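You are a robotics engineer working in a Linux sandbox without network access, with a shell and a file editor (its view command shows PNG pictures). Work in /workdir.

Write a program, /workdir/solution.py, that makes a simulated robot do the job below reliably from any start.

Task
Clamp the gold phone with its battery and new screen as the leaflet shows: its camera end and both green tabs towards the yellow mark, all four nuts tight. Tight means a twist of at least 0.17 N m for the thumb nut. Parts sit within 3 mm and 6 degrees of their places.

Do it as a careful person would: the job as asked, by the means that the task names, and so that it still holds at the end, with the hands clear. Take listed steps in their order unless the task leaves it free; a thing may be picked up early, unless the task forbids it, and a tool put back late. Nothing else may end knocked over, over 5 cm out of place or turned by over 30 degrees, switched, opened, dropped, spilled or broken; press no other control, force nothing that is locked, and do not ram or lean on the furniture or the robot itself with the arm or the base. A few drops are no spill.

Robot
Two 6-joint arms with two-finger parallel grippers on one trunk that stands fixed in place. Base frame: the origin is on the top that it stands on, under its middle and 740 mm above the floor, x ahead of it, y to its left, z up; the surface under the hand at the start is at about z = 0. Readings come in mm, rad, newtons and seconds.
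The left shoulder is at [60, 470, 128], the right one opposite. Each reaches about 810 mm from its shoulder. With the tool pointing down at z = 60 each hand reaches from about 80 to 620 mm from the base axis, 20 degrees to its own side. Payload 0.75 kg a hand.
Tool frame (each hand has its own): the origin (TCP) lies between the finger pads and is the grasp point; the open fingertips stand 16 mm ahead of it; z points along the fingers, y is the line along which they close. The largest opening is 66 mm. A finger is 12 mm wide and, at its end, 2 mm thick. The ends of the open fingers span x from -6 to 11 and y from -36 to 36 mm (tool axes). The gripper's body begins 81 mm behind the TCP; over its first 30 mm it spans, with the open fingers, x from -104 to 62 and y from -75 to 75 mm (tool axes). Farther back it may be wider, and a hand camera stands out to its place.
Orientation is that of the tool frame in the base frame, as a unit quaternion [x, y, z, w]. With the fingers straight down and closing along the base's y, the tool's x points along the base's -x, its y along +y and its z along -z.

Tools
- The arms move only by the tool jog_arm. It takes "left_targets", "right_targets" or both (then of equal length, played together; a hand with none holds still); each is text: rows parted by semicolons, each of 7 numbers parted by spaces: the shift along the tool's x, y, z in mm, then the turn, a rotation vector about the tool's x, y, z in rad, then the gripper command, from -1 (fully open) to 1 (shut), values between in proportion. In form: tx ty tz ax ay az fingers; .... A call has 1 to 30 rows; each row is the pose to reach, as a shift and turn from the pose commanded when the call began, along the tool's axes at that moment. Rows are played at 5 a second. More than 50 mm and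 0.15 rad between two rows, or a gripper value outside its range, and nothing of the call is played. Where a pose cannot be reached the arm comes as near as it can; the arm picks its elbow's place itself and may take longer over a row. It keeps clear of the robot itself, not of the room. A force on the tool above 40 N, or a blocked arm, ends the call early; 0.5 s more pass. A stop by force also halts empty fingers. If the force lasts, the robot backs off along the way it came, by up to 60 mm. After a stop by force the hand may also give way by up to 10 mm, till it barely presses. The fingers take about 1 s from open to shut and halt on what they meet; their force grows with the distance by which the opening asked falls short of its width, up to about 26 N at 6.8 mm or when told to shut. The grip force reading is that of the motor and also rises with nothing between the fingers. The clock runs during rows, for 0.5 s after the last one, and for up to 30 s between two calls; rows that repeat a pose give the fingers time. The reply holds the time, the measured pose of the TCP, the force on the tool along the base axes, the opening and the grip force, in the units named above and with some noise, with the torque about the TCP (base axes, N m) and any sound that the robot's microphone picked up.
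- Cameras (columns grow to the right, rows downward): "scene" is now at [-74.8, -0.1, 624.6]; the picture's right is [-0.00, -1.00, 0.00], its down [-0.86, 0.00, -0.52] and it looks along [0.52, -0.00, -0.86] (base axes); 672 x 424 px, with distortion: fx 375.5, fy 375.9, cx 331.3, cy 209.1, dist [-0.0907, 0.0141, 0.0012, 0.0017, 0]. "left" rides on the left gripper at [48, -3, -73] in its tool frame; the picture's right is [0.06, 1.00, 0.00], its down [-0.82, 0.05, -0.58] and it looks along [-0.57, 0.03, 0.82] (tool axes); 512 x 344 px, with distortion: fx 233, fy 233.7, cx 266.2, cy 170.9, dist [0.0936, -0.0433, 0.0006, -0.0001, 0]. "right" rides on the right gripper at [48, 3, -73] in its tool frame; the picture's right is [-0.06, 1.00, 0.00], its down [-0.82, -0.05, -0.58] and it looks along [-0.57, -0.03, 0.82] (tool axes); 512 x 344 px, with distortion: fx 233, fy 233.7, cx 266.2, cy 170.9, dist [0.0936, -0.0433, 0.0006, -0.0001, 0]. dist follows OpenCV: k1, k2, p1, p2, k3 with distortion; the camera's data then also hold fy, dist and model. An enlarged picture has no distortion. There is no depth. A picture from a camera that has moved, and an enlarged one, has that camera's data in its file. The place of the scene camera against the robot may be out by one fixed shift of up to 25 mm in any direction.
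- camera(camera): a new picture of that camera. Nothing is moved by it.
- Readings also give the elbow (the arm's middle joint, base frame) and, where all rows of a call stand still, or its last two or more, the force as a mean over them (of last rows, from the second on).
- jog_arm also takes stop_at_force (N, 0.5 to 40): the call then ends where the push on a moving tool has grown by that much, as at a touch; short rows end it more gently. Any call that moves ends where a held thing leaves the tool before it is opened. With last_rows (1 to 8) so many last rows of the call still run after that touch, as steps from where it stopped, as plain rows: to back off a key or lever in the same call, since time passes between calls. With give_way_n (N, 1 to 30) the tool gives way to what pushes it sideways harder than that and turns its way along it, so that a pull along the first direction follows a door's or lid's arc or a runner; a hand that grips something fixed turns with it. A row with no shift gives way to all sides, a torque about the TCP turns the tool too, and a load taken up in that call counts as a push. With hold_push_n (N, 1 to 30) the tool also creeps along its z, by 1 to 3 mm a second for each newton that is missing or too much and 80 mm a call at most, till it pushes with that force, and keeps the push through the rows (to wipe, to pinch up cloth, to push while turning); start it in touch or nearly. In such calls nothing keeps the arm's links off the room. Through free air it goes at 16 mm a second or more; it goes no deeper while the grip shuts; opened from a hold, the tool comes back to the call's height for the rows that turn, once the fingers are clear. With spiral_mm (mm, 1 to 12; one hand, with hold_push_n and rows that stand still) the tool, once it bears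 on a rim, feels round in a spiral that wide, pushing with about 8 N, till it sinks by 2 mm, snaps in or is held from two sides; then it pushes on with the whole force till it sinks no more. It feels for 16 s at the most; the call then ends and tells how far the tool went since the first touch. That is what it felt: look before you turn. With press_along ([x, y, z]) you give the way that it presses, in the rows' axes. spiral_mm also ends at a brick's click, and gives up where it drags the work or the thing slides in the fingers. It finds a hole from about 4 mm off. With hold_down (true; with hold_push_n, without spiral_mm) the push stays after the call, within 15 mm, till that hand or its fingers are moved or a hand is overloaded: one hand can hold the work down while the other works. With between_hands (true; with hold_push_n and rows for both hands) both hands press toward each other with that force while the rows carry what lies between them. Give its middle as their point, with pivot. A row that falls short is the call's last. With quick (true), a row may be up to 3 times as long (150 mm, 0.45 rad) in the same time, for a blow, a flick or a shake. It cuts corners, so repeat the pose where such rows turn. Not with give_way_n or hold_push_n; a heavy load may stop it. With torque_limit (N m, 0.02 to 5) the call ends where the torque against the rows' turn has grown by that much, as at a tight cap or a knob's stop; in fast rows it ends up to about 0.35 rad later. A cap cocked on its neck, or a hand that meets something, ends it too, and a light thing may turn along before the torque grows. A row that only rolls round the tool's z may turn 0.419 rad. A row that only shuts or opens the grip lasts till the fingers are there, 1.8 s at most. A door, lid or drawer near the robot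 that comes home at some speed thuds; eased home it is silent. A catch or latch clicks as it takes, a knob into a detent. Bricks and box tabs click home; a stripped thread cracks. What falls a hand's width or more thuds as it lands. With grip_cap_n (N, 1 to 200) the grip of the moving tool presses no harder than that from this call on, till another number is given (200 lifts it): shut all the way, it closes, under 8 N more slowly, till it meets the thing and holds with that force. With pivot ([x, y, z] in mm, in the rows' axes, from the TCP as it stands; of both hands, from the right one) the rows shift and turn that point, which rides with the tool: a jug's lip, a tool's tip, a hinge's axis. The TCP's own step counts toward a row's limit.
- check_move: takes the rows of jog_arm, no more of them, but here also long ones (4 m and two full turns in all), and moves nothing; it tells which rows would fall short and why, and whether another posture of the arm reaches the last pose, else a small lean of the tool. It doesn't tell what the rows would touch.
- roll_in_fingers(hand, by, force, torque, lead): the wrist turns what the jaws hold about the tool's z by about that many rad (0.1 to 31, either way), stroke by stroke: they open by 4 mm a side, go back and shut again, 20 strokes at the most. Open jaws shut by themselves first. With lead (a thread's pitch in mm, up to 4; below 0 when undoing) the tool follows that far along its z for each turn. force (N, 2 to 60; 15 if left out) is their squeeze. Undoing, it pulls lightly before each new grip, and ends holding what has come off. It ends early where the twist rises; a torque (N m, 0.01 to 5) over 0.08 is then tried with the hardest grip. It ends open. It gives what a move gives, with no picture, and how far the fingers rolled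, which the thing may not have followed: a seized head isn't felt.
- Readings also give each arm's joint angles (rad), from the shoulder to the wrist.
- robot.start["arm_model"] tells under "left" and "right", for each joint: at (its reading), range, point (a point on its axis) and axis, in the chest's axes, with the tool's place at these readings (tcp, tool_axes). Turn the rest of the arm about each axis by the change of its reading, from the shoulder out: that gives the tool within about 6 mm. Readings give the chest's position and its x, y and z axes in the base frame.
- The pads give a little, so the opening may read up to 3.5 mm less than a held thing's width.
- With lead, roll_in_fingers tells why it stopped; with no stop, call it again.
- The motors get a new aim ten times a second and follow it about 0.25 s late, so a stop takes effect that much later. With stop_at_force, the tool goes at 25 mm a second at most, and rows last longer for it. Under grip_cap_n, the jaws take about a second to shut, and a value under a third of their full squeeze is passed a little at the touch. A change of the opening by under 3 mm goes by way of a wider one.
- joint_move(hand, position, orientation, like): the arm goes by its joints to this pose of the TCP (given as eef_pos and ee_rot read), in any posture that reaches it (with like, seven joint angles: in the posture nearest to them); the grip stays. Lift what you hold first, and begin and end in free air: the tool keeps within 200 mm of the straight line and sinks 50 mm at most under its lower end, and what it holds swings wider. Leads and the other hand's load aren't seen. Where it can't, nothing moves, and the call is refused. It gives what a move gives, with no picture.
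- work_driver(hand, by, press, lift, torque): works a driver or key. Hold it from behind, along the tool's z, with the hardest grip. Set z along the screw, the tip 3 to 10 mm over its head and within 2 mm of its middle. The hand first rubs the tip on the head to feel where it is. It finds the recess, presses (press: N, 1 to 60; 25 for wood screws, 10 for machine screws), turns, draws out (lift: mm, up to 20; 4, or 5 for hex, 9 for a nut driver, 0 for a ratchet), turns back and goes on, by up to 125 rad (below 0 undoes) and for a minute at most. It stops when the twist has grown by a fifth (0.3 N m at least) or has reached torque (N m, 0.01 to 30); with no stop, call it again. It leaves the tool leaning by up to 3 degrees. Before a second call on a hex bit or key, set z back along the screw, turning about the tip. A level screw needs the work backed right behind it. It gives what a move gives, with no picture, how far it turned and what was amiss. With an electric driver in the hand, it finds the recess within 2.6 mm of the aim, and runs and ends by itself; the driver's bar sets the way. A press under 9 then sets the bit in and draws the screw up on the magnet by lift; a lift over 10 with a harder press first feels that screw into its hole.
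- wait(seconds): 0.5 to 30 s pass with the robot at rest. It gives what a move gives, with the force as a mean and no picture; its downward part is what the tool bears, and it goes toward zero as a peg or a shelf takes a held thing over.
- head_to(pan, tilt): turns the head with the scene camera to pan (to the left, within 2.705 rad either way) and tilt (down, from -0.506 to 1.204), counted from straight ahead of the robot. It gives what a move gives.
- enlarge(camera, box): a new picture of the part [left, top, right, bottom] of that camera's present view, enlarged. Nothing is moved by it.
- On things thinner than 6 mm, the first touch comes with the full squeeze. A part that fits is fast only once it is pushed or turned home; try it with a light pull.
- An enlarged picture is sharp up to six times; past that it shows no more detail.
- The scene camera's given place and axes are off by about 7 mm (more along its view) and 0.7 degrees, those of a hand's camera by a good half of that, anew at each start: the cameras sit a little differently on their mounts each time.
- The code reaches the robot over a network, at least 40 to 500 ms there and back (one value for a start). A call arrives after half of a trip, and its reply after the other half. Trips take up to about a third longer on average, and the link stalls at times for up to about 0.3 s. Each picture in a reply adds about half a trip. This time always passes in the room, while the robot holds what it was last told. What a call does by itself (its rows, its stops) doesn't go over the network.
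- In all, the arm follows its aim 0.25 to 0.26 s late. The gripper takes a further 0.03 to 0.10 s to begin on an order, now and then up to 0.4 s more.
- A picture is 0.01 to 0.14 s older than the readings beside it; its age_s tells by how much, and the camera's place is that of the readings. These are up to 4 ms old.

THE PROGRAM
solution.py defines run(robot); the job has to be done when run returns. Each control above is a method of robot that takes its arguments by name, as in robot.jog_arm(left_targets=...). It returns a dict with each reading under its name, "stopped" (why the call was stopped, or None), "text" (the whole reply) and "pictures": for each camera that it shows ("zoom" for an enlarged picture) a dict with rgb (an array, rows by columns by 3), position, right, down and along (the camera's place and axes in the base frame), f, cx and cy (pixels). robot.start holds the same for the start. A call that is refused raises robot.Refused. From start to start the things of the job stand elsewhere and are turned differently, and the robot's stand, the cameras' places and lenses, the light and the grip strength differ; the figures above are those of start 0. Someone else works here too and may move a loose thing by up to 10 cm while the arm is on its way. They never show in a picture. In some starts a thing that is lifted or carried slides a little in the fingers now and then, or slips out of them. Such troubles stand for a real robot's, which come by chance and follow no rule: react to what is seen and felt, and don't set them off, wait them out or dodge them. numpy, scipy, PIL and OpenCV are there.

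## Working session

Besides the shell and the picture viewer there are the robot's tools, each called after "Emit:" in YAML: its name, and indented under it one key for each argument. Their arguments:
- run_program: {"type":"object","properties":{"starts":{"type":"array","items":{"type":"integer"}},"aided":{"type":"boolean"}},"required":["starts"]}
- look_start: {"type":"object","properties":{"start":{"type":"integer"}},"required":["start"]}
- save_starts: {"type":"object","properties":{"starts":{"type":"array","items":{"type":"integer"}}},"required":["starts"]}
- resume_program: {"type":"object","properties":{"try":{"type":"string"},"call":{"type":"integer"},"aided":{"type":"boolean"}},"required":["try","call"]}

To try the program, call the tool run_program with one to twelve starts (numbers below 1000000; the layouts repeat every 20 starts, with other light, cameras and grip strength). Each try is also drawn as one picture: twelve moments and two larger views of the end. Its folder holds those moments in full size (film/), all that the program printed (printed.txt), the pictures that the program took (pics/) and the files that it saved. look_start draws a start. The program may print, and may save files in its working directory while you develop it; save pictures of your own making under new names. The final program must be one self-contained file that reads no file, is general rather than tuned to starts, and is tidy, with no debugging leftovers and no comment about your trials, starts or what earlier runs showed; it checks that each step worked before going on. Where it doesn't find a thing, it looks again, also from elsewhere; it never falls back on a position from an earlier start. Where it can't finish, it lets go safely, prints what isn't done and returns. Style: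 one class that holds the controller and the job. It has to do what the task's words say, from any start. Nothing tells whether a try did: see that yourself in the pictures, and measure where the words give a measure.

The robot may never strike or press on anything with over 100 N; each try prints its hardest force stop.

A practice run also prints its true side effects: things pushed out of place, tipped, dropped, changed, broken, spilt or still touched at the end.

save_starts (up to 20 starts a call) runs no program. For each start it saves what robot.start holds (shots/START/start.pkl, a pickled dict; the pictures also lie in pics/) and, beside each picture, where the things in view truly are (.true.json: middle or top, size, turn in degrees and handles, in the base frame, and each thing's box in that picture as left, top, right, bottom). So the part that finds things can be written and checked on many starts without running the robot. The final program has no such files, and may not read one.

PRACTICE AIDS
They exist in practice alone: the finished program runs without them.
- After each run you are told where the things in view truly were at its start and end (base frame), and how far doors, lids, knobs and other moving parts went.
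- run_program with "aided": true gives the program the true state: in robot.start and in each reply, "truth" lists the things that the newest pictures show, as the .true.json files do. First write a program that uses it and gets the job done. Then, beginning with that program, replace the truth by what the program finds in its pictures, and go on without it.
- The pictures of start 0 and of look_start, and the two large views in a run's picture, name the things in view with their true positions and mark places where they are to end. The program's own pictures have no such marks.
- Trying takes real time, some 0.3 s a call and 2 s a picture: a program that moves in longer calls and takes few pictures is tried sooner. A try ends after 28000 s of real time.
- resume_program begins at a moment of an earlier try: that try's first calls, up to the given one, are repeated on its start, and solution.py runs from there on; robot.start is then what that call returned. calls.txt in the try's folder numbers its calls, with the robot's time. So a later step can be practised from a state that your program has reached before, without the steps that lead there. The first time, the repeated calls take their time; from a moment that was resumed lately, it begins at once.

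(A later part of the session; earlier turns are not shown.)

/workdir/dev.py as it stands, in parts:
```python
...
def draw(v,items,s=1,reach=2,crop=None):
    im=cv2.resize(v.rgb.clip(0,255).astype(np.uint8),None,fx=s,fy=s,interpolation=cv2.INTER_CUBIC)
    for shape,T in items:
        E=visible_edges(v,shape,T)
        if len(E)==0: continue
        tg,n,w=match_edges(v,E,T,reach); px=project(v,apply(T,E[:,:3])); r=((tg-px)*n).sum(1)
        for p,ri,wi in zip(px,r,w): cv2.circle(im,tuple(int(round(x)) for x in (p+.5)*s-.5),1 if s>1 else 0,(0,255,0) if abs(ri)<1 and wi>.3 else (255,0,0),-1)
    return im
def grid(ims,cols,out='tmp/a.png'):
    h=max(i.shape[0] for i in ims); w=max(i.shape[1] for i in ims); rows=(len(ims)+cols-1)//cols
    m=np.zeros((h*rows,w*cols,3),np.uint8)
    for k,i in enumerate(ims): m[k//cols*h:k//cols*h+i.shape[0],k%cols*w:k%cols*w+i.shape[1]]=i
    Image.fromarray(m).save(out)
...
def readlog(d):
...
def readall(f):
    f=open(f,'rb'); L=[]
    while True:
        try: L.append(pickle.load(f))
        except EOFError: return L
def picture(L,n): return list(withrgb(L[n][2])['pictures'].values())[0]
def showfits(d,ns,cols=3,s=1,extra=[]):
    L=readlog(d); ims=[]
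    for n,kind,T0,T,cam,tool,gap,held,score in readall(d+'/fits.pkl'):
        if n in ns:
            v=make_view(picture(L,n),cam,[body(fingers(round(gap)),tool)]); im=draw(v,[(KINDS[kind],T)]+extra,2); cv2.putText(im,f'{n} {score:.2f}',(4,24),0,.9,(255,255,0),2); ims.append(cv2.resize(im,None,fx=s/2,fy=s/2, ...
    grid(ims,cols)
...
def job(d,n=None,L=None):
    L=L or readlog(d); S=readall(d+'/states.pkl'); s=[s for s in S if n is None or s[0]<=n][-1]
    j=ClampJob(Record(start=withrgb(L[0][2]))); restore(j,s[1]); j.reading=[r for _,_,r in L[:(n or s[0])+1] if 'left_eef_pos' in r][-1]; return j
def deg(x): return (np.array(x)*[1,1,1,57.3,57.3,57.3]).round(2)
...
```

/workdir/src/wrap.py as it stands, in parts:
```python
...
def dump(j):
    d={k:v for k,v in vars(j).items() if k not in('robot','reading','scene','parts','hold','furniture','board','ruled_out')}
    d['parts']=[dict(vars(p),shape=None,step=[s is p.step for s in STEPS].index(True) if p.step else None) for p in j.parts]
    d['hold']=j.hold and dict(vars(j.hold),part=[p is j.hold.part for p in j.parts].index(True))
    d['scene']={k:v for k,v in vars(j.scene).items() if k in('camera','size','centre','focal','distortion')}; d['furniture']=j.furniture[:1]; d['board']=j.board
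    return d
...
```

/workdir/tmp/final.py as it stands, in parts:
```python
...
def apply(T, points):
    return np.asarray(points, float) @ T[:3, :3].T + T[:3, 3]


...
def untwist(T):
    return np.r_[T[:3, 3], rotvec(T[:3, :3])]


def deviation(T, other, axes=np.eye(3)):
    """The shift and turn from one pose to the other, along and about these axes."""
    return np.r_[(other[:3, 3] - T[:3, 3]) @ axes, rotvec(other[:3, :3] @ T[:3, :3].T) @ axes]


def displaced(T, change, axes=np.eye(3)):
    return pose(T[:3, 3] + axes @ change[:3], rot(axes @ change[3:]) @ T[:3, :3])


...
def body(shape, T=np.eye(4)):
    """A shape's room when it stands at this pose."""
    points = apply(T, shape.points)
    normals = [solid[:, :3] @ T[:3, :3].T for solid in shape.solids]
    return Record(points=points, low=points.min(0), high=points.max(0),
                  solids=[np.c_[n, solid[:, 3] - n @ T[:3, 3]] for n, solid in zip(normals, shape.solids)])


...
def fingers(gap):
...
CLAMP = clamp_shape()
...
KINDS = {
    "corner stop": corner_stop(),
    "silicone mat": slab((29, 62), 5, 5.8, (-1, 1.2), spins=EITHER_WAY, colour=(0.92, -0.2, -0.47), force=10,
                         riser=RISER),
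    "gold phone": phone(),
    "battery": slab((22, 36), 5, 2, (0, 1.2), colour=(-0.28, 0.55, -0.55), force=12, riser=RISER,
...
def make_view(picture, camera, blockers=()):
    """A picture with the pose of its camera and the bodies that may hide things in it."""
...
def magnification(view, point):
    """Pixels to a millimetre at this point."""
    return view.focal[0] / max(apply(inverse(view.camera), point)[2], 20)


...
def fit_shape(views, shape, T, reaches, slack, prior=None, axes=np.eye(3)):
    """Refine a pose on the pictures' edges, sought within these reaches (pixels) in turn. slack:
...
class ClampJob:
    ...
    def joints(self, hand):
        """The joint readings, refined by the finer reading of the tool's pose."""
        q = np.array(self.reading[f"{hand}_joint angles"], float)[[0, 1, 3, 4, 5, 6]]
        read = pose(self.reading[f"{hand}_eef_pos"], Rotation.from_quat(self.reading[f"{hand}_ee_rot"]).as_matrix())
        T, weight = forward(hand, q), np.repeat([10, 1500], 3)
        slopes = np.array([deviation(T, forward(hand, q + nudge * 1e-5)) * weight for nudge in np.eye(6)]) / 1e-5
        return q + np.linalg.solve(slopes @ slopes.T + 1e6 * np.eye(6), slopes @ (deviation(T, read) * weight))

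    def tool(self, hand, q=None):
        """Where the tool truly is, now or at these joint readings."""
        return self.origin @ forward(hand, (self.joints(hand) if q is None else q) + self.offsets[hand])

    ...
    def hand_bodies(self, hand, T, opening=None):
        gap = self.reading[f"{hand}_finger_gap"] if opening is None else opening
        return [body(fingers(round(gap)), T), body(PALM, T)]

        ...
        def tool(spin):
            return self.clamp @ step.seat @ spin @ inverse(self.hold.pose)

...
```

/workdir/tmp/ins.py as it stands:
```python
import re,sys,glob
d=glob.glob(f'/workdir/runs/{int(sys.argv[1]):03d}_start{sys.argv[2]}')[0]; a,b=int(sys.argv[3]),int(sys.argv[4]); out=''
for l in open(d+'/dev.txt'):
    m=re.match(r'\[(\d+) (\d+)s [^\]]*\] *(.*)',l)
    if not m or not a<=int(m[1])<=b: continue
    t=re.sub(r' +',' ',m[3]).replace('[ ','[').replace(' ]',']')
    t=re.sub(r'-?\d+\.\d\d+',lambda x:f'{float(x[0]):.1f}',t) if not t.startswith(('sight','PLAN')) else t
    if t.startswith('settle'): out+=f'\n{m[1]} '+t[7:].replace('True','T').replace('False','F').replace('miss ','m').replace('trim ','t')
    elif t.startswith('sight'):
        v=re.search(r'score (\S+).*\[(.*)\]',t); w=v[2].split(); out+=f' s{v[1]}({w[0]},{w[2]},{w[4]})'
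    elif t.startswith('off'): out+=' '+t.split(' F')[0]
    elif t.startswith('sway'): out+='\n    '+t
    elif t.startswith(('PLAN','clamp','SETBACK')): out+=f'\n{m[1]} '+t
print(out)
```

```bash
cd /workdir && ./sum.sh 25 4 653 694; python3 - <<'E'
from dev import *
d='runs/025_start4'; L=readlog(d)
for n in (60,570,580,655,662,668,675,682,695,710,730,760,800,850):
    for k in range(n,n+8):
        t=[x for x in L[k][2].get('truth',[]) if 'nut' in x.get('name','') and (x.get('middle') or x.get('top'))[2]<40]
        if t: print(k,[(x.get('middle'),x.get('size')) for x in t]); break
E
```

```text
653 TIGHT run 1
653 PLAN 19 thumb nut left cost 23.04 at [217. 31. 12.] tilt 90 lean 0 90 [133. -46. 11.]
655 sight thumb nut score 0.81 n 69 [0.4 0.2 0.8 -0.1 0.6 -0.2]
658 settle True 2 miss [0.51 -0.59 -0.38] trim [-0.29 -0.8 0.77]
659 fingers 0 gap 22.5 force 19.2
662 sight thumb nut score 0.87 n 56 [0.4 0.2 -0.2 0. 0.2 0.1]
665 fingers 34 gap 34.5 force 0.0
666 PLAN 19 thumb nut left cost 23.02 at [133. -46. 11.] tilt 90 lean 0 90 [133. -46. 11.]
668 sight thumb nut score 0.86 n 73 [0.2 -2.3 0.6 0. 0. 0.1]
672 settle True 3 miss [-0.41 0.22 -0.6] trim [-0.58 -0.24 0.78]
673 fingers 0 gap 22.5 force 19.7
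676 sight thumb nut score 0.86 n 55 [0.4 0.2 -1. -0. 0.1 0.]
679 fingers 34 gap 34.5 force 0.1
680 PLAN 19 thumb nut left cost 23.02 at [133. -46. 11.] tilt 90 lean 0 90 [133. -46. 11.]
682 sight thumb nut score 0.85 n 72 [0.9 -2. 0.5 -0.1 -0. 0.1]
685 settle True 2 miss [0.01 -0.16 -0.47] trim [0.49 -1.31 -0.44]
686 fingers 0 gap 22.5 force 19.0
689 sight thumb nut score 0.85 n 54 [1.2 0.2 -1.2 0. 0.4 0.1]
692 fingers 34 gap 34.5 force 0.1
693 PLAN 19 thumb nut left cost 23.02 at [133. -46. 11.] tilt 90 lean 0 90 [133. -46. 11.]
4 Traceback (most recent call last):
  File "<stdin>", line 5, in <module>
TypeError: 'NoneType' object is not subscriptable
```

```bash
cd /workdir && python3 tmp/ins.py 25 21 231 299 | cut -c1-200; python3 tmp/ins.py 25 11 219 265| cut -c1-200; python3 tmp/ins.py 25 29 223 266| cut -c1-200; python3 tmp/ins.py 25 38 230 275| cut -c1-200;  python3 tmp/ins.py 25 36 230 252| cut -c1-200
```

```text
 s0.75(0.,0.8,-0.5)
231 PLAN 6 battery left cost 0.05 at [379. 250. 16.] tilt 0 lean 0 0 seat s0.92(0.2,1.2,0.1)
238 T 4 m[0.7 -0.9 -0.2] t[0.8 -0.3 0.8] s0.82(0.8,0.8,-0.6)
243 clamp [0.8 0.4 -0.3 0.2 -0.2 0.]
247 T 4 m[-0.2 0.4 0.6] t[1.3 -0.9 1.2] s0.94(-0.2,-0.5,1.1) off [0.4 -0.4 6.4] 7.4
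254 F 4 m[-0.1 0.2 1.9] t[1.0 -0.3 -0.2] s0.92(0.1,-0.2,0.2) off [0.7 -1.1 5.8] 6.0
260 T 3 m[0.5 0.2 -0.5] t[0.8 1.2 0.2] s0.94(-0.,0.1,-0.2) off [0.2 -1.2 6.6] 6.9
267 F 4 m[-0.6 0.9 -0.9] t[0.6 -0.2 1.5] s0.96(-0.,0.,0.1) off [1.2 -0.2 7.] 7.2
273 T 3 m[-0.1 0.1 -0.4] t[0.6 -0.7 1.2] s0.81(1.6,-0.6,-2.1) off [-0.6 3.3 6.7] 7.9
280 F 4 m[-1.0 1.2 0.6] t[0.1 -0.2 1.] s0.88(-1.6,0.7,2.) off [-0.3 -3.3 8.6] 9.8
287 T 4 m[-0.2 -0.5 -1.4] t[-0.4 -0.8 0.2] s0.92(0.1,-0.2,0.3) off [-0.5 -2.3 6.0] 6.0
294 F 4 m[0.8 -0.6 -0.7] t[-0.4 1.1 1.6] s0.94(-0.,0.1,-0.1) off [0.1 -0.5 5.8] 5.9 s0.9(-0.4,1.8,0.2)
299 PLAN 7 new screen left cost 0.04 at [474. 249. 16.] tilt 0 lean 0 0 seat
 s0.81(0.6,0.9,-0.1)
219 PLAN 6 battery left cost 0.05 at [373. 257. 16.] tilt 0 lean 0 0 seat s0.98(1.,1.4,0.2)
223 T 1 m[0.4 0.4 -0.5] t[0. 0. 0.] s0.88(1.1,0.3,0.1)
228 clamp [0.3 0.4 -0.2 0.3 -0.1 0.]
232 T 4 m[0.7 0.1 0.0] t[0.3 -0.7 1.] s0.95(0.1,-0.1,0.3) off [1.1 -1.4 5.7] 5.9
239 T 4 m[-0.1 0.8 0.1] t[1.6 -0.6 2.7] s0.94(0.,-0.1,-0.) off [1.0 -0.5 6.9] 7.1
246 F 4 m[-0.9 0.6 -0.0] t[1.0 -0.3 1.4] s0.92(0.,-0.2,0.3) off [0.9 -0.6 6.1] 6.5
253 F 4 m[1.1 0.6 -0.3] t[-0.2 -2.0 0.8] s0.92(-0.,0.1,-0.1) off [1.1 -1.4 6.0] 6.5
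260 T 4 m[-0.3 -0.1 0.1] t[-0.1 -1.4 2.0] s0.94(0.,-0.1,0.1) off [0.9 -0.1 6.6] 6.7 s0.88(0.,-0.,-0.9)
265 PLAN 7 new screen left cost 0.04 at [468. 258. 16.] tilt 1 lean 1 0 seat
 s0.81(0.7,0.5,-0.3)
223 PLAN 6 battery left cost 0.05 at [374. 253. 17.] tilt 0 lean 0 0 seat s0.99(1.,0.3,0.1)
227 T 1 m[0.4 0.8 -0.1] t[0. 0. 0.] s0.84(0.5,0.2,-0.)
232 clamp [0.2 -0.1 0. -0. -0. 0.]
236 T 4 m[0.7 -0.4 0.7] t[0.7 0.0 1.8] s0.94(0.,-0.1,0.5) off [-0.3 -1.2 6.6] 6.8
243 F 4 m[-0.9 0.6 -0.3] t[1.8 -0.3 1.9] s0.94(-0.,0.2,-0.2) off [1.2 -0.2 5.7] 5.9
249 T 3 m[0.5 0.5 -0.6] t[1.0 0.1 1.4] s0.93(0.,-0.,0.) off [1.3 -2.5 7.1] 7.5
254 T 2 m[-0.1 0.3 0.1] t[-0.2 1.9 1.1] s0.88(0.,-0.3,-0.3) off [0.2 1.8 5.0] 5.3
261 T 4 m[-0.4 -0.7 -0.6] t[0.7 -0.5 0.4] s0.95(-0.,0.1,0.5) off [0.4 0.5 4.8] 5.1 s0.93(-0.2,0.,-0.1)
266 PLAN 7 new screen left cost 0.04 at [469. 251. 17.] tilt 1 lean 1 0 seat
 s0.69(0.5,0.5,-0.4)
230 PLAN 6 battery left cost 0.05 at [316. 258. 17.] tilt 1 lean 1 0 seat s0.92(0.5,0.,0.)
234 T 1 m[-0.2 0.3 -0.0] t[0. 0. 0.] s0.78(-0.1,0.2,-0.4)
239 clamp [0.5 0.1 -0.1 0. -0. 0.1]
243 F 4 m[-0.9 0.7 -1.0] t[0.7 -0.3 1.6] s0.89(0.1,-0.4,0.9) off [1.0 -0.0 5.8] 6.7
250 F 4 m[0.6 -0.7 0.8] t[0.7 0.7 1.3] s0.88(0.,0.,-0.) off [1.5 -1.1 7.4] 7.6
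257 T 4 m[-0.1 -0.1 0.1] t[1.4 -1.3 1.5] s0.89(0.1,-0.3,0.4) off [0.2 -0.6 7.2] 7.5
264 T 4 m[-0.4 0.6 0.6] t[0.8 -1.1 1.4] s0.89(-0.,0.1,-0.1) off [2.5 -0.3 6.0] 6.1
270 T 3 m[0.4 -0.2 1.2] t[0. -1.2 2.9] s0.93(0.,-0.2,0.3) off [0.3 0.8 6.6] 6.8 s0.9(0.2,1.6,-0.1)
275 PLAN 7 new screen left cost 0.03 at [411. 258. 17.] tilt 1 lean 1 0 seat
 s0.79(0.7,0.2,0.)
230 PLAN 6 battery left cost 0.55 at [371. 263. 9.] tilt 1 lean 1 0 seat s0.88(-5.1,6.8,1.6)
234 T 1 m[-0.6 -0.6 -0.8] t[0. 0. 0.] s0.87(1.2,-0.3,-0.3)
239 clamp [-0.3 0.5 -1.1 -0.1 -0. 0.1]
243 T 4 m[-0.1 -0.5 0.7] t[0.2 -1.8 1.2] s0.9(-0.,0.2,-0.1) off [-0.1 -0.5 5.6] 5.9 s0.85(0.9,2.8,0.)
248 SETBACK in seat the battery does not sit as it should s0.92(-2.,0.3,-1.7)
252 PLAN 7 new screen left cost 0.03 at [461. 259. 17.] tilt 0 lean 0 0 seat
```

```bash
cd /workdir && python3 tmp/ins.py 25 23 104 150 | cut -c1-220; ./sum.sh 25 23 243 290 | cut -c1-130
```

```text
 s0.78(0.3,1.2,0.5)
104 PLAN 2 corner stop right cost 3.04 at [440. -147. 8.] tilt 1 lean 15 15 seat s0.92(-1.7,1.1,1.7)
110 T 3 m[1.0 0.7 0.3] t[1.5 0.5 1.0] s0.79(1.1,0.5,1.2)
115 clamp [-0.9 -2.1 -2.3 -0.3 0.3 0.]
119 F 4 m[1.1 0.9 -0.2] t[0.2 -1.6 -4.0] s0.84(-0.1,-0.,-0.2) off [1.0 0.8 7.1] 7.2
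    sway miss [0.9 1.0 5.4] s0.84(-0.,-0.,-0.) off [0.8 0.9 4.3] 4.5
    sway miss [1.2 1.6 6.2] s0.85(-0.,-0.1,-0.2) off [1.0 1.5 4.2] 4.3
    sway miss [1.1 1.2 7.3] s0.84(0.,-0.1,0.) off [0.9 1.1 4.3] 4.3
132 T 4 m[-0.3 0.0 1.7] t[-0.5 -0.5 -3.4] s0.84(0.,-0.,0.1) off [0.8 1.0 4.2] 4.3
    sway miss [1.0 1.2 5.1] s0.85(-0.,-0.,-0.1) off [1.0 1.1 4.1] 4.2
    sway miss [1.0 1.4 6.2] s0.85(-0.,-0.,-0.) off [0.8 1.3 4.2] 4.3
    sway miss [1.2 1.7 7.2] s0.85(-0.,-0.,-0.1) off [1.0 1.5 4.2] 4.3
145 F 4 m[-0.4 1.3 1.8] t[-0.2 -1.2 -4.0] s0.85(0.,-0.,0.1) off [0.9 0.8 8.3] 8.4
    sway miss [0.9 0.7 5.2] s0.83(-0.,-0.,-0.1) off [0.8 0.7 4.2] 4.3
    sway miss [0.9 0.8 6.3]
243 SETBACK in insert the corner stop does not go in
244 fingers 0 gap 24.3 force 19.4
246 sight corner stop score 0.72 n 72 [-0.4 -0.1 -0. 0.1 -0.7 -0.]
249 fingers 35 gap 35.3 force 0.2
252 SURVEY 20
252 PLAN 2 corner stop right cost 4.17 at [438. -145. 8.] tilt 1 lean 1 0 [130. 20. -1.]
254 sight corner stop score 0.75 n 93 [0.4 -0.6 -0.1 -0.8 -0.4 0.]
256 settle True 1 miss [-0.18 -1.15 -0.] trim [0. 0. 0.]
257 fingers 0 gap 24.3 force 19.5
260 sight corner stop score 0.74 n 79 [-0.5 -0.1 0.7 0.2 0.1 0.2]
263 fingers 35 gap 35.3 force 0.0
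264 PLAN 2 corner stop left cost 1.05 at [130. 20. -1.] tilt 0 lean 0 0 seat
269 sight corner stop score 0.91 n 121 [-0.4 -2.9 2.6 -0.6 0.7 -0.3]
273 settle True 3 miss [-0.3 -1.05 0.76] trim [-0.98 -1.29 1.61]
274 fingers 0 gap 24.1 force 19.4
277 sight corner stop score 0.85 n 102 [0.4 0.1 0.6 0. 0.1 0.2]
278 clamp [-0.1 -0.7 0. 0. 0.1 0.1]
282 settle False 4 miss [-0.68 0.42 2.97] trim [0.1 -1.3 -0.42]
284 sight corner stop score 0.88 n 105 [-0. 0. 0. -0. -0. 0.]
284 off [-0.17 -0.09 4.76] 4.83 F [-0.2, 1.0, -0.9]
285 sway miss [-0.09 0.43 1.59]
286 sight corner stop score 0.87 n 104 [-0. -0. -0. 0. -0.1 0.]
286 off [-0.06 0.44 0.62] 0.69 F [-3.5, 3.9, -0.5]
286 sink True
287 fingers 31 gap 31.1 force 0.1
289 sight corner stop score 0.86 n 115 [0. 0.5 0.9 -0.6 0.4 0.3]
289 PLAN 3 corner stop right cost 8.81 at [391. -399. 12.] tilt 89 lean 29 60 [132. 77. 3.]
23 
```

```bash
cd /workdir && python3 - <<'E'
from dev import *
d='runs/025_start23'; L=readlog(d)
for k in list(range(113,131))+[286]:
    t=[x for x in (L[k][2].get('truth') or []) if 'stop' in str(x.get('name'))and x['middle'][2]>30 and x['middle'][1]>0 and x['middle'][0]>320]
    if t: print(k,L[k][0],[(x.get('middle'),x.get('turn')) for x in t])
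j=job(d,126,L); print(j.joints('right'), j.reading['right_wrist_force'])
for n in (115,):
    j=job(d,n,L); v=make_view(picture(L,n),j.tool('right')@j.mount['right'],j.hand_bodies('right',j.tool('right'))[:1])
    for slack in ((1.5,1.5,.7,.004,.004,.012),(3,3,3,.01,.01,.012),(9,9,9,.03,.03,.03)):
        f=fit_shape([v],CLAMP,np.eye(4),(5,3,2,1.5),slack); print(deg(untwist(f.pose)),round(f.score,2),round(f.count), apply(f.pose,(27.8,60.7,20))-(27.8,60.7,20))
grid([draw(v,[(CLAMP,f.pose)],2)],1)
E
```

```text
Traceback (most recent call last):
  File "<stdin>", line 4, in <module>
KeyError: 'middle'
```

```bash
cd /workdir && python3 - <<'E'
from dev import *
d='runs/025_start23'; L=readlog(d)
print(str(L[115][2].get('truth'))[:500])
j=job(d,126,L); print(j.joints('right'), j.reading['right_wrist_force'])
for n in (115,):
    j=job(d,n,L); v=make_view(picture(L,n),j.tool('right')@j.mount['right'],j.hand_bodies('right',j.tool('right'))[:1])
    for slack in ((1.5,1.5,.7,.004,.004,.012),(3,3,3,.01,.01,.012),(9,9,9,.03,.03,.03)):
        f=fit_shape([v],CLAMP,np.eye(4),(5,3,2,1.5),slack); print(deg(untwist(f.pose)),round(f.score,2),round(f.count), apply(f.pose,(27.8,60.7,20))-(27.8,60.7,20))
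grid([draw(v,[(CLAMP,f.pose)],2)],1)
E
```

```text
[{'name': 'corner stop', 'centre': [348.0, 63.0, 58.0], 'size': [25.0, 25.0, 28.0], 'yaw': 0.0, 'tilt': 2, 'foot_top_z': [43.0, 72.0]}, {'name': 'corner stop', 'centre': [395.0, -414.0, 13.0], 'size': [25.0, 25.0, 28.0], 'yaw': -179.0, 'tilt': 90, 'foot_top_z': [0.0, 25.0]}, {'name': 'corner stop', 'centre': [350.0, -60.0, 34.0], 'size': [25.0, 25.0, 28.0], 'yaw': -90.0, 'tilt': 0, 'foot_top_z': [20.0, 48.0]}, {'name': 'corner stop', 'centre': [295.0, -60.0, 34.0], 'size': [25.0, 25.0, 28.0], 'y
[ 1.18  0.98  0.63 -0.29  1.39 -1.89] [-3.5, -8.5, 0.7]
[-0.65 -0.42 -0.59 -0.08 -0.08 -0.38] 0.24 56 [-0.27 -0.59 -0.63]
[-0.94 -2.04 -2.41 -0.2   0.3   0.04] 0.66 154 [-0.88 -1.95 -2.77]
[-0.95 -2.06 -2.39 -0.23  0.32  0.04] 0.66 154 [-0.88 -1.96 -2.79]
```

```bash
cd /workdir && python3 - <<'E'
from dev import *
d='runs/025_start23'; L=readlog(d)
for k in list(range(113,140))+[286]:
    t=[x for x in (L[k][2].get('truth') or []) if 'stop' in str(x.get('name'))and x['centre'][2]>30 and x['centre'][1]>0 and x['centre'][0]>320]
    if t: print(k,L[k][0],[(x.get('centre'),x.get('yaw'),x['tilt']) for x in t])
E
```

```text
113 jog_arm [([347.0, 62.0, 55.0], 0.0, 1)]
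114 enlarge [([347.0, 63.0, 57.0], 0.0, 1)]
115 camera [([348.0, 63.0, 58.0], 0.0, 2)]
116 jog_arm [([348.0, 61.0, 46.0], 0.0, 0)]
117 jog_arm [([348.0, 61.0, 46.0], 0.0, 1)]
118 jog_arm [([348.0, 61.0, 46.0], 0.0, 0)]
119 jog_arm [([350.0, 61.0, 44.0], 0.0, 1)]
120 jog_arm [([349.0, 61.0, 37.0], 0.0, 1)]
121 enlarge [([349.0, 61.0, 37.0], 0.0, 1)]
122 jog_arm [([349.0, 61.0, 34.0], 0.0, 1)]
123 enlarge [([349.0, 61.0, 34.0], 0.0, 1)]
124 jog_arm [([350.0, 62.0, 34.0], 0.0, 1)]
125 enlarge [([350.0, 62.0, 34.0], 0.0, 1)]
126 jog_arm [([350.0, 61.0, 34.0], 0.0, 0)]
127 enlarge [([350.0, 61.0, 34.0], 0.0, 0)]
128 jog_arm [([349.0, 61.0, 39.0], 0.0, 0)]
129 jog_arm [([349.0, 61.0, 40.0], 0.0, 1)]
130 jog_arm [([348.0, 58.0, 50.0], 0.0, 0)]
131 jog_arm [([349.0, 61.0, 40.0], 0.0, 1)]
132 jog_arm [([348.0, 60.0, 46.0], 0.0, 1)]
133 jog_arm [([349.0, 61.0, 34.0], 0.0, 1)]
134 enlarge [([349.0, 61.0, 34.0], 0.0, 1)]
135 jog_arm [([350.0, 61.0, 34.0], 0.0, 1)]
136 enlarge [([350.0, 61.0, 34.0], 0.0, 1)]
137 jog_arm [([349.0, 62.0, 34.0], 0.0, 1)]
138 enlarge [([349.0, 62.0, 34.0], 0.0, 1)]
139 jog_arm [([350.0, 62.0, 34.0], 0.0, 1)]
286 enlarge [([350.0, 61.0, 34.0], 0.0, 1)]
```

View /workdir/tmp/a.png

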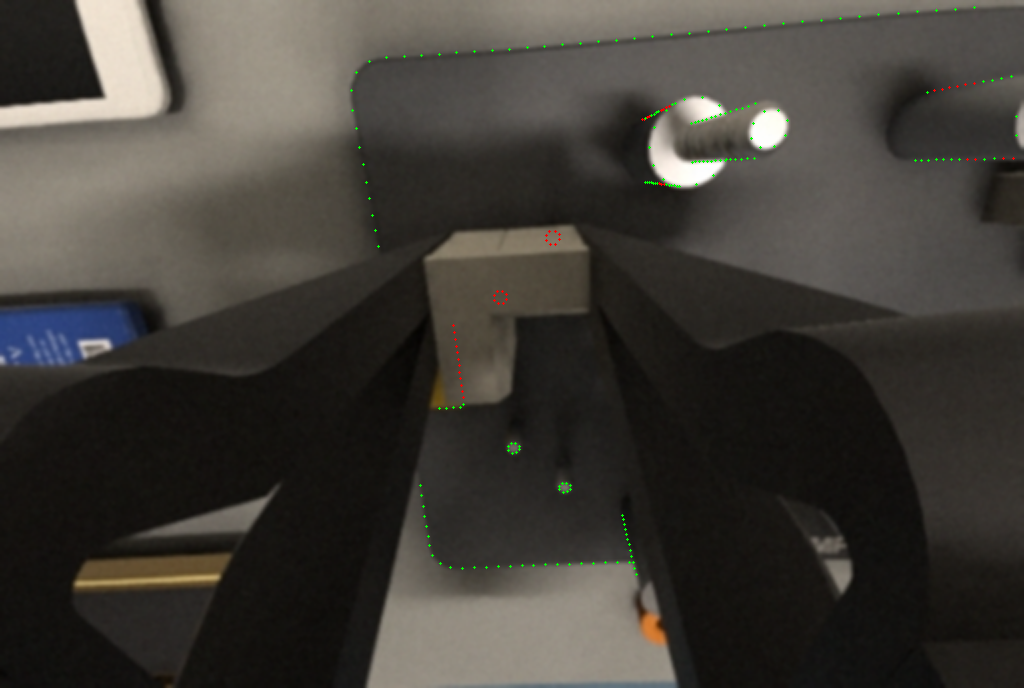

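```bash
cd /workdir && python3 tmp/ins.py 25 21 339 399 | cut -c1-230; python3 tmp/ins.py 25 14 284 319 | cut -c1-230;  python3 tmp/ins.py 25 22 171 213 | cut -c1-200; python3 tmp/ins.py 25 23 494 522 | cut -c1-200
```

```text
 s0.95(0.2,0.3,-0.3)
339 PLAN 9 pressure plate left cost 0.06 at [518. 488. 7.] tilt 6 lean 6 0 seat s0.79(-1.2,3.1,-0.2)
343 T 1 m[0.4 0.9 -0.8] t[0. 0. 0.] s0.65(2.5,-3.2,2.8)
348 clamp [0.6 0.1 -0.1 0.2 -0.1 -0.]
352 T 4 m[0.7 0.4 0.9] t[0.5 0.7 -1.9] s0.58(1.6,0.2,-10.1) off [-3.3 -1.6 6.2] 17.1
360 F 4 m[-0.4 -1.9 1.2] t[6. 5.1 -4.4] s0.61(-1.3,-4.4,-8.8) off [-1.1 -3.5 10.3] 20.4
368 F 4 m[-1.1 1.9 4.7] t[-0.1 1.2 -6.] s0.41(0.2,0.6,8.7) off [5.0 1.5 9.8] 16.2
377 F 4 m[0.5 -1.6 3.0] t[-0.6 0.6 -6.] s0.55(-6.3,1.5,-11.7) off [5.0 -3.8 6.7] 19.7
383 T 1 m[-0.1 -0.1 -0.5] t[-0.6 0.6 -6.] s0.74(-0.9,4.4,4.8) off [-0.1 2.1 1.2] 2.8
392 F 4 m[1.0 0.1 -1.2] t[-0.8 0.4 -1.8] s0.77(0.4,0.2,0.9) off [0.5 -0.4 -0.4] -0.2 s0.8(1.8,0.3,-0.5)
399 PLAN 10 cross bar right cost 1.0 at [531. -252. 8.] tilt 3 lean 14 15 seat
 s0.89(0.9,0.9,-0.1)
284 PLAN 9 pressure plate left cost 0.3 at [490. 414. 14.] tilt 13 lean 5 15 seat s0.67(-2.1,-2.3,0.3)
289 T 2 m[0.9 0.6 0.7] t[0.5 0.6 -1.0] s0.59(3.4,-0.6,2.8)
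294 clamp [-0.1 -0.5 -0. 0. 0. 0.]
298 F 4 m[-1.6 0.4 -2.0] t[1.2 -1.2 2.4] s0.63(-1.,2.5,1.2) off [3. -3.3 3.4] 3.8
306 T 4 m[0.5 -0.1 1.2] t[1.0 -2.1 4.1] s0.6(0.6,0.1,1.2) off [2.0 -2.9 2.6] 2.9
313 T 3 m[-0.2 -0.5 0.1] t[1.4 -1.1 3.7] s0.71(-0.3,1.6,0.3) off [1.8 -1.7 -0.1] 0.8 s0.74(1.6,-1.,-1.4)
319 PLAN 10 cross bar right cost 0.46 at [315. -388. 10.] tilt 1 lean 1 0 seat
 s0.85(-0.4,0.9,-0.2)
171 PLAN 4 silicone mat left cost 0.08 at [229. 359. 17.] tilt 0 lean 0 0 seat s0.95(-0.2,0.6,0.2)
176 T 2 m[0.8 -0.5 0.3] t[1.3 -1.3 1.1] s0.95(-0.5,-0.1,0.4)
181 clamp [-0.2 0.6 0.1 0.1 -0. 0.1]
185 T 4 m[-0.4 0.6 -0.1] t[-0.4 -1.1 0.5] s0.94(0.2,0.1,7.8) off [-0.2 0.7 17.7] 26.4
192 T 3 m[-0.7 0.2 0.7] t[0.4 -2.3 2.6] s0.86(0.6,-0.2,-1.5) off [0.2 0.7 22.2] 24.3
    sway miss [-0.1 -2.1 4.6] s0.91(0.,-0.2,-2.6) off [-0.1 -1.2 11.5] 16.7
    sway miss [-0.5 -3. 6.0] s0.91(0.1,-0.,-0.1) off [-0.5 -1.0 11.8] 17.4
    sway miss [-0.2 -3.8 7.5] s0.92(0.,-0.,-0.) off [-0.2 -0.7 12.4] 18.2
206 T 4 m[-0.0 -0.0 0.9] t[-0.2 -2.2 2.8] s0.94(-0.2,-0.,-0.6) off [0.0 -1.1 23.8] 24.9
    sway miss [-0.2 -0.2 0.3] s0.89(-0.2,-0.,-1.1) off [-0.2 -0.5 6.8] 8.9 s0.88(-0.1,0.2,-0.1)
213 PLAN 5 gold phone left cost 0.07 at [227. 204. 18.] tilt 2 lean 2 0 seat
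 s0.9(-0.8,-3.5,-0.9)
494 PLAN 11 cross bar right cost 1.64 at [353. -200. 4.] tilt 2 lean 2 0 seat s0.82(-0.1,1.3,-1.4)
499 T 2 m[-0.8 -0.7 -0.1] t[1.6 -0.0 0.6] s0.92(-0.8,-1.2,2.4)
505 clamp [0. -0.5 -0.1 -0. -0. -0.]
509 T 4 m[0. -0.2 1.5] t[0.5 0.8 2.1] s0.89(-0.3,-0.,0.3) off [-0.4 -0.5 26.1] 26.5
    sway miss [0.7 -1.0 2.7] s0.89(-0.1,0.,-1.5) off [0.3 -1.0 1.8] 3.0 s0.9(-1.3,2.2,0.6)
517 SETBACK in seat the cross bar does not sit as it should s0.77(-0.4,-0.1,-0.5)
522 PLAN 12 buffer ring right cost 0.0 at [122. -81. -1.] tilt 0 lean 0 0 seat
```

```bash
cd /workdir && python3 - <<'E'
from dev import *
ims=[]
for d,lo,hi in (('runs/025_start21',340,357),('runs/025_start14',285,303)):
    L=readlog(d)
    for n,kind,T0,T,cam,tool,gap,held,score in readall(d+'/fits.pkl'):
        if lo<=n<=hi:
            v=make_view(picture(L,n),cam,[body(fingers(round(gap)),tool)]); im=draw(v,[(KINDS[kind],T)],2); cv2.putText(im,f'{n} {score:.2f}',(4,44),0,1.5,(255,255,0),3); ims.append(cv2.resize(im,None,fx=.55,fy=.55,interpolation=cv2.INTER_AREA))
            print(n,[(x['centre'],x['yaw'],x['tilt']) for x in L[n][2]['truth'] if 'plate' in x['name']], round(np.degrees(np.arccos(T[2,2])),1))
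grid(ims,3)
E
```

```text
341 [([509.0, 497.0, 21.0], 116.0, 7)] 5.8
347 [([371.0, 51.0, 70.0], 92.0, 1)] 3.2
355 [([376.0, 49.0, 59.0], 93.0, 3)] 11.1
286 [([489.0, 421.0, 27.0], 41.0, 13)] 11.0
293 [([370.0, 2.0, 69.0], -92.0, 1)] 3.6
301 [([374.0, -3.0, 60.0], -91.0, 1)] 0.4
```

View /workdir/tmp/a.png

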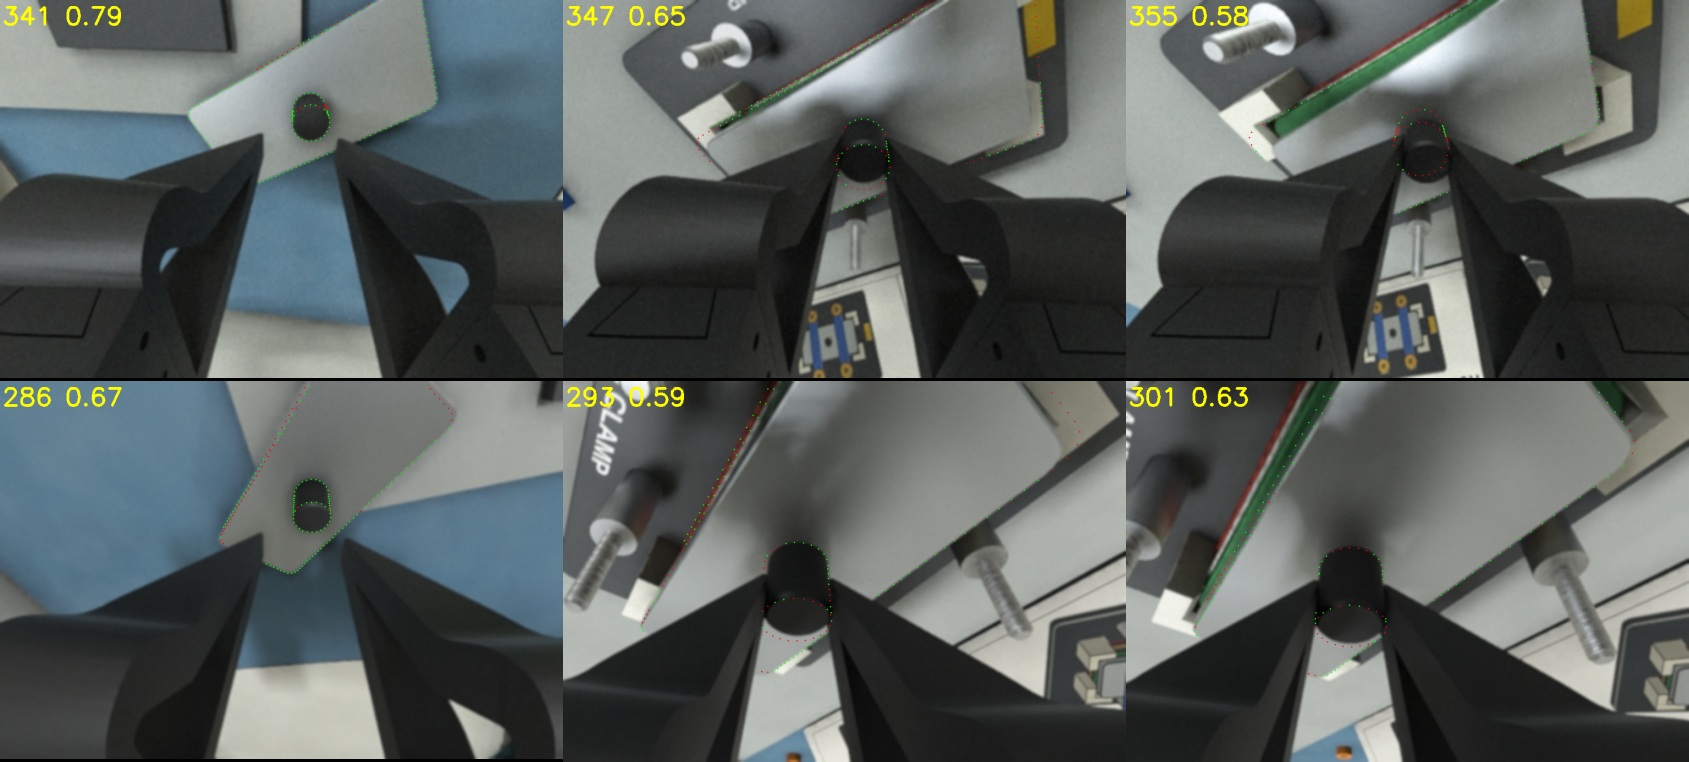

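```bash
cd /workdir && cat > tmp/held.py <<'E'
from dev import *
from multiprocessing import Pool
NAME={'gold phone':'gold phone body','battery':'blue battery'}
def one(d):
    L=readlog(d); S=readall(d+'/states.pkl'); out=[]; prev=None
    # true clamp pose from the last seated parts
    end=[x for _,_,r in L[-200:] for x in (r.get('truth') or []) if x['name']=='corner stop' and abs(x['centre'][2]-34)<1.5]
    C=np.mean([np.mean([x['centre'] for x in end if round((x['yaw']%360)/90)%4==k],0) for k in range(4)],0); 
    for n,kind,T0,T,cam,tool,gap,held,score in readall(d+'/fits.pkl'):
        first=held and not prev; prev=held
        if not held: continue
        sh=KINDS[kind]; tr=[x for x in L[n][2].get('truth') or [] if x['name']==NAME.get(kind,kind)]
        if not tr: continue
        mid=apply(T,sh.middle)+(C[0],C[1],0); x=min(tr,key=lambda x:np.linalg.norm(x['centre']-mid))
        v=make_view(picture(L,n),cam,[body(fingers(round(gap)),tool)]); scale=magnification(v,apply(T0,sh.middle))
        loc=fit_shape([v],sh,T0,(max(3*scale//2,4),4,3,2,2),(2,.7,2,.02,.15,.02),axes=tool[:3,:3])
        e=lambda P:np.r_[apply(P,sh.middle)+(C[0],C[1],0)-x['centre'],np.degrees(np.arccos(abs(P[2,2])))-min(x['tilt'],180-x['tilt'])]
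        out.append(dict(d=d,n=n,kind=kind,first=first,score=score,loc=loc.score,jump=deg(deviation(loc.pose,T,tool[:3,:3])),move=deg(deviation(T0,loc.pose,tool[:3,:3])),e=e(T),el=e(loc.pose),e0=e(T0)))
    return out
if __name__=='__main__':
    R=sum(Pool(6).map(one,sorted(glob.glob('runs/025_start*'))),[]); pickle.dump(R,open('tmp/held.pkl','wb'))
    for r in R:
        if np.abs(r['jump'][:3]).max()>1.5 or np.abs(r['jump'][3:]).max()>2.5: print(r['d'][-2:],r['n'],r['kind'][-6:],'1st'*r['first'],f"{r['loc']:.2f}->{r['score']:.2f}",r['jump'][[0,2,4]].round(1),'err loc',r['el'].round(0),'fin',r['e'].round(0))
    print(len(R))
E
nproc; time python3 -m tmp.held 2>&1 | cut -c1-150 | tail -60
```

```text
2
t0 200  phone 1st 0.63->0.80 [ 1.3 -2.7  1.7] err loc [-0. -1. -3. -3.] fin [-0. -0.  0. -1.]
t0 281  plate 1st 0.59->0.76 [-2.  -0.1 -1.4] err loc [-1.  0. -0.  2.] fin [ 0.  0. -0.  1.]
t0 325 ss bar 1st 0.71->0.84 [-0.8  2.4 -2.7] err loc [-0.  2.  0. -1.] fin [ 0.  3. -2. -1.]
t0 404 r ring 1st 0.61->0.86 [ 0.4 -0.6 -2.8] err loc [ 1.  1. -0.  3.] fin [ 0.  1.  0. -0.]
t0 408 r ring  0.64->0.78 [-0.   0.1 -2.9] err loc [-0.  1.  0.  2.] fin [-0.  1.  0. -1.]
11 207  phone 1st 0.59->0.85 [ 1.1 -2.4  1.7] err loc [-0. -1. -2. -2.] fin [ 0.  0.  0. -0.]
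11 469 r ring 1st 0.66->0.75 [ -0.9  -1.2 -13.2] err loc [ 0.  1.  1. -1.] fin [ 0.  1.  2. 12.]
11 479 r ring  0.81->0.86 [1.3 0.3 8.4] err loc [ 1.  0.  0. -5.] fin [1. 1. 1. 3.]
14 279 am pad  0.68->0.80 [1.5 0.2 0.5] err loc [ 1. -2.  1. -0.] fin [ 1. -1.  1.  0.]
14 293  plate 1st 0.34->0.59 [ 3.1 -1.8  3.4] err loc [ 0. -1.  2. -1.] fin [-2.  1.  3.  3.]
14 301  plate  0.58->0.63 [-1.4  2.5  0. ] err loc [-0.  1.  3. -0.] fin [ 1. -1.  1. -1.]
14 316  plate  0.64->0.71 [-0.9  2.1 -1.4] err loc [ 0. -1.  0.  0.] fin [ 1. -2. -1.  0.]
14 384 ss bar  0.66->0.83 [ 0.1 -2.4  1.2] err loc [ 1.  0. -2.  1.] fin [ 1. -0.  0.  0.]
14 408 r ring  0.68->0.79 [-0.5  0.5 -4.4] err loc [ 0. -0.  1.  6.] fin [ 1. -0.  0.  2.]
14 471 r ring  0.80->0.84 [ 1.3  0.8 10. ] err loc [ 1. -0.  0.  1.] fin [ 0.  0. -0.  7.]
17 350 r ring 1st 0.76->0.80 [0.3 0.  4.6] err loc [0. 0. 1. 1.] fin [0. 0. 1. 6.]
17 355 r ring  0.80->0.88 [-0.3  0.  -4.8] err loc [ 1.  1. -1. -5.] fin [ 0.  1. -1.  0.]
21 275 attery  0.77->0.81 [ 1.6 -0.6 -2.1] err loc [ 1. -1.  0.  0.] fin [1. 1. 1. 2.]
21 336 am pad  0.69->0.93 [1.9 0.  0.3] err loc [ 1. -3.  0.  0.] fin [ 1. -1.  0.  0.]
21 347  plate 1st 0.55->0.65 [ 1.9 -3.5  1.6] err loc [ 0. -1.  2.  0.] fin [-1. -0.  6.  2.]
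21 355  plate  0.35->0.58 [ 1.9 -0.  -9.9] err loc [-1. -0.  5. -2.] fin [-6. -0.  5.  8.]
21 363  plate  0.35->0.61 [-1.2 -4.4 -8.1] err loc [-6.  0.  4. -1.] fin [-7. -1.  8.  6.]
21 372  plate  0.18->0.41 [0.6 0.9 7. ] err loc [-3. -3.  8. -2.] fin [0. 1. 7. 5.]
21 381  plate  0.33->0.55 [ -5.6   1.9 -11.7] err loc [-3.  2.  6. -1.] fin [-1.  1.  3. 10.]
21 387  plate  0.59->0.74 [-0.2  3.1  4.8] err loc [ 2. -0.  3.  1.] fin [ 2. -1. -0.  0.]
22 188 ne mat  0.20->0.94 [0.3 0.1 5.8] err loc [-1. -0.  0. -6.] fin [-1. -0.  0.  0.]
22 474 r ring 1st 0.47->0.56 [  0.7   0.1 -11.8] err loc [-0.  3. -0.  8.] fin [ 0.  2. -1. -4.]
22 490 r ring 1st 0.78->0.81 [-0.3  0.1 -4.2] err loc [-0.  0. -0.  5.] fin [-0.  0. -0.  0.]
23 347 ne mat  0.80->0.94 [1.9 0.3 0.6] err loc [-0. -3.  0. -1.] fin [-0. -1.  0. -0.]
23 576 r ring 1st 0.81->0.91 [-0.2  0.  -4.2] err loc [ 0. -1.  0.  5.] fin [ 0. -1.  0.  0.]
23 600 r ring 1st 0.57->0.70 [-1.2 -0.4 -9.1] err loc [ 1. -1.  2. -1.] fin [ 1. -1.  2.  8.]
23 683 mb nut 1st 0.42->0.84 [-1.4  1.9  3. ] err loc [103.  62.  24.   3.] fin [104.  64.  23.   0.]
36 383 r ring 1st 0.64->0.76 [-0.7 -0.7 -7. ] err loc [ 0. -1.  1.  2.] fin [ 0. -1.  2. 10.]
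36 447 r ring 1st 0.58->0.68 [-0.8 -0.5 -6.6] err loc [0. 1. 1. 2.] fin [0. 0. 1. 9.]
36 454 r ring  0.60->0.78 [0.6 1.  7.8] err loc [-0. -0.  1. -9.] fin [-0. -0.  1. -1.]
38 396 r ring  0.68->0.87 [-0.5  0.2 -5.7] err loc [ 1.  0. -1. -4.] fin [ 1.  0. -1. -0.]
38 426 r ring  0.75->0.71 [ 0.6 -0.6  4.9] err loc [-0.  1.  1.  1.] fin [-0.  0.  1.  6.]
38 460 r ring 1st 0.85->0.93 [ 0.6 -0.6  4.6] err loc [-0.  0. -0.  4.] fin [-0.  0.  1.  1.]
38 625 r ring  0.81->0.84 [-0.4  0.1 -4.4] err loc [ 0.  0.  0. -2.] fin [ 0.  1. -0.  1.]
38 641 mb nut 1st 0.31->0.75 [-1.9  2.7  4.1] err loc [-2.  3.  2.  4.] fin [-0.  1. -0.  0.]
t4 591 mb nut 1st 0.19->0.91 [3.4 2.1 9.2] err loc [210.  -9.  90. -87.] fin [209.  -6.  91. -84.]
t7 414 r ring 1st 0.72->0.80 [-0.2  0.  -3.9] err loc [ 0. -0. -0.  4.] fin [ 0.  0. -0.  0.]
683
real	0m9.195s
user	0m15.718s
sys	0m1.133s
```

```bash
cd /workdir && cat > tmp/plate.py <<'E'
from dev import *
rng=np.random.default_rng(0); ims=[]
for d,ns,C in (('runs/025_start21',(347,355),(372.8,50.3)),('runs/025_start14',(293,301),(372.7,0.3))):
    L=readlog(d)
    for n,kind,T0,T,cam,tool,gap,held,score in readall(d+'/fits.pkl'):
        if n not in ns: continue
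        sh=KINDS[kind]; x=[x for x in L[n][2]['truth'] if 'plate' in x['name']][0]
        v=make_view(picture(L,n),cam,[body(fingers(round(gap)),tool)]); res=[]
        for k in range(60):
            P=displaced(T0,rng.normal(0,1,6)*(2,.7,2,.02,.04,.02),tool[:3,:3])
            f=fit_shape([v],sh,P,(4,3,2,2),(3,1.5,3,.04,.15,.04),axes=tool[:3,:3]); res.append(f)
        res.sort(key=lambda f:-f.score); print(n,x['yaw'],x['tilt'])
        for f in res[:3]: print('  ',round(f.score,2),(apply(f.pose,sh.middle)+(*C,0)-x['centre']).round(1),deg(deviation(T0,f.pose,tool[:3,:3])).round(1))
        ims.append(draw(v,[(sh,res[0].pose)],2)[:480])
grid(ims,2)
E
python3 -m tmp.plate
```

```text
347 92.0 1
   0.64 [-2.1 -0.5  2. ] [ 1.7 -1.1  0.4  0.6 -3.7  0.1]
   0.63 [ 0.5 -1.   0.8] [ 0.1 -0.3  1.7  0.8  0.4 -1.5]
   0.63 [-0.8 -0.4  0.8] [ 1.7 -0.2  1.7  0.4  1.3 -0.1]
355 93.0 3
   0.53 [-0.1 -0.9  3.3] [-2.4  0.2  2.2  0.2 -5.  -2.2]
   0.49 [-5.1  2.8  9.8] [ 4.4  0.6 -4.7  0.7 -0.7 -0.6]
   0.48 [-0.2 -0.6  3.4] [-0.7  0.2  2.   0.6  0.7 -3.4]
293 -92.0 1
   0.69 [ 0.4 -1.7 -0.8] [ 0.9  0.2  4.3 -1.2  0.2  1.7]
   0.65 [ 0.4 -1.1  0.1] [ 1.3  0.2  3.4 -0.   0.8  1.5]
   0.58 [-0.2 -1.1  0.4] [ 1.8 -0.1  3.  -1.7  1.8  0.5]
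301 -91.0 1
   0.64 [ 1.5 -0.6  1.3] [-1.   0.7  2.3  0.3  1.2 -0. ]
   0.61 [ 1.6 -1.2  1.1] [-1.5  0.6  2.8  0.   1.   0.1]
   0.59 [-0.2  1.1  3.3] [ 0.4  0.  -0.2  1.1  1.   0.4]
```

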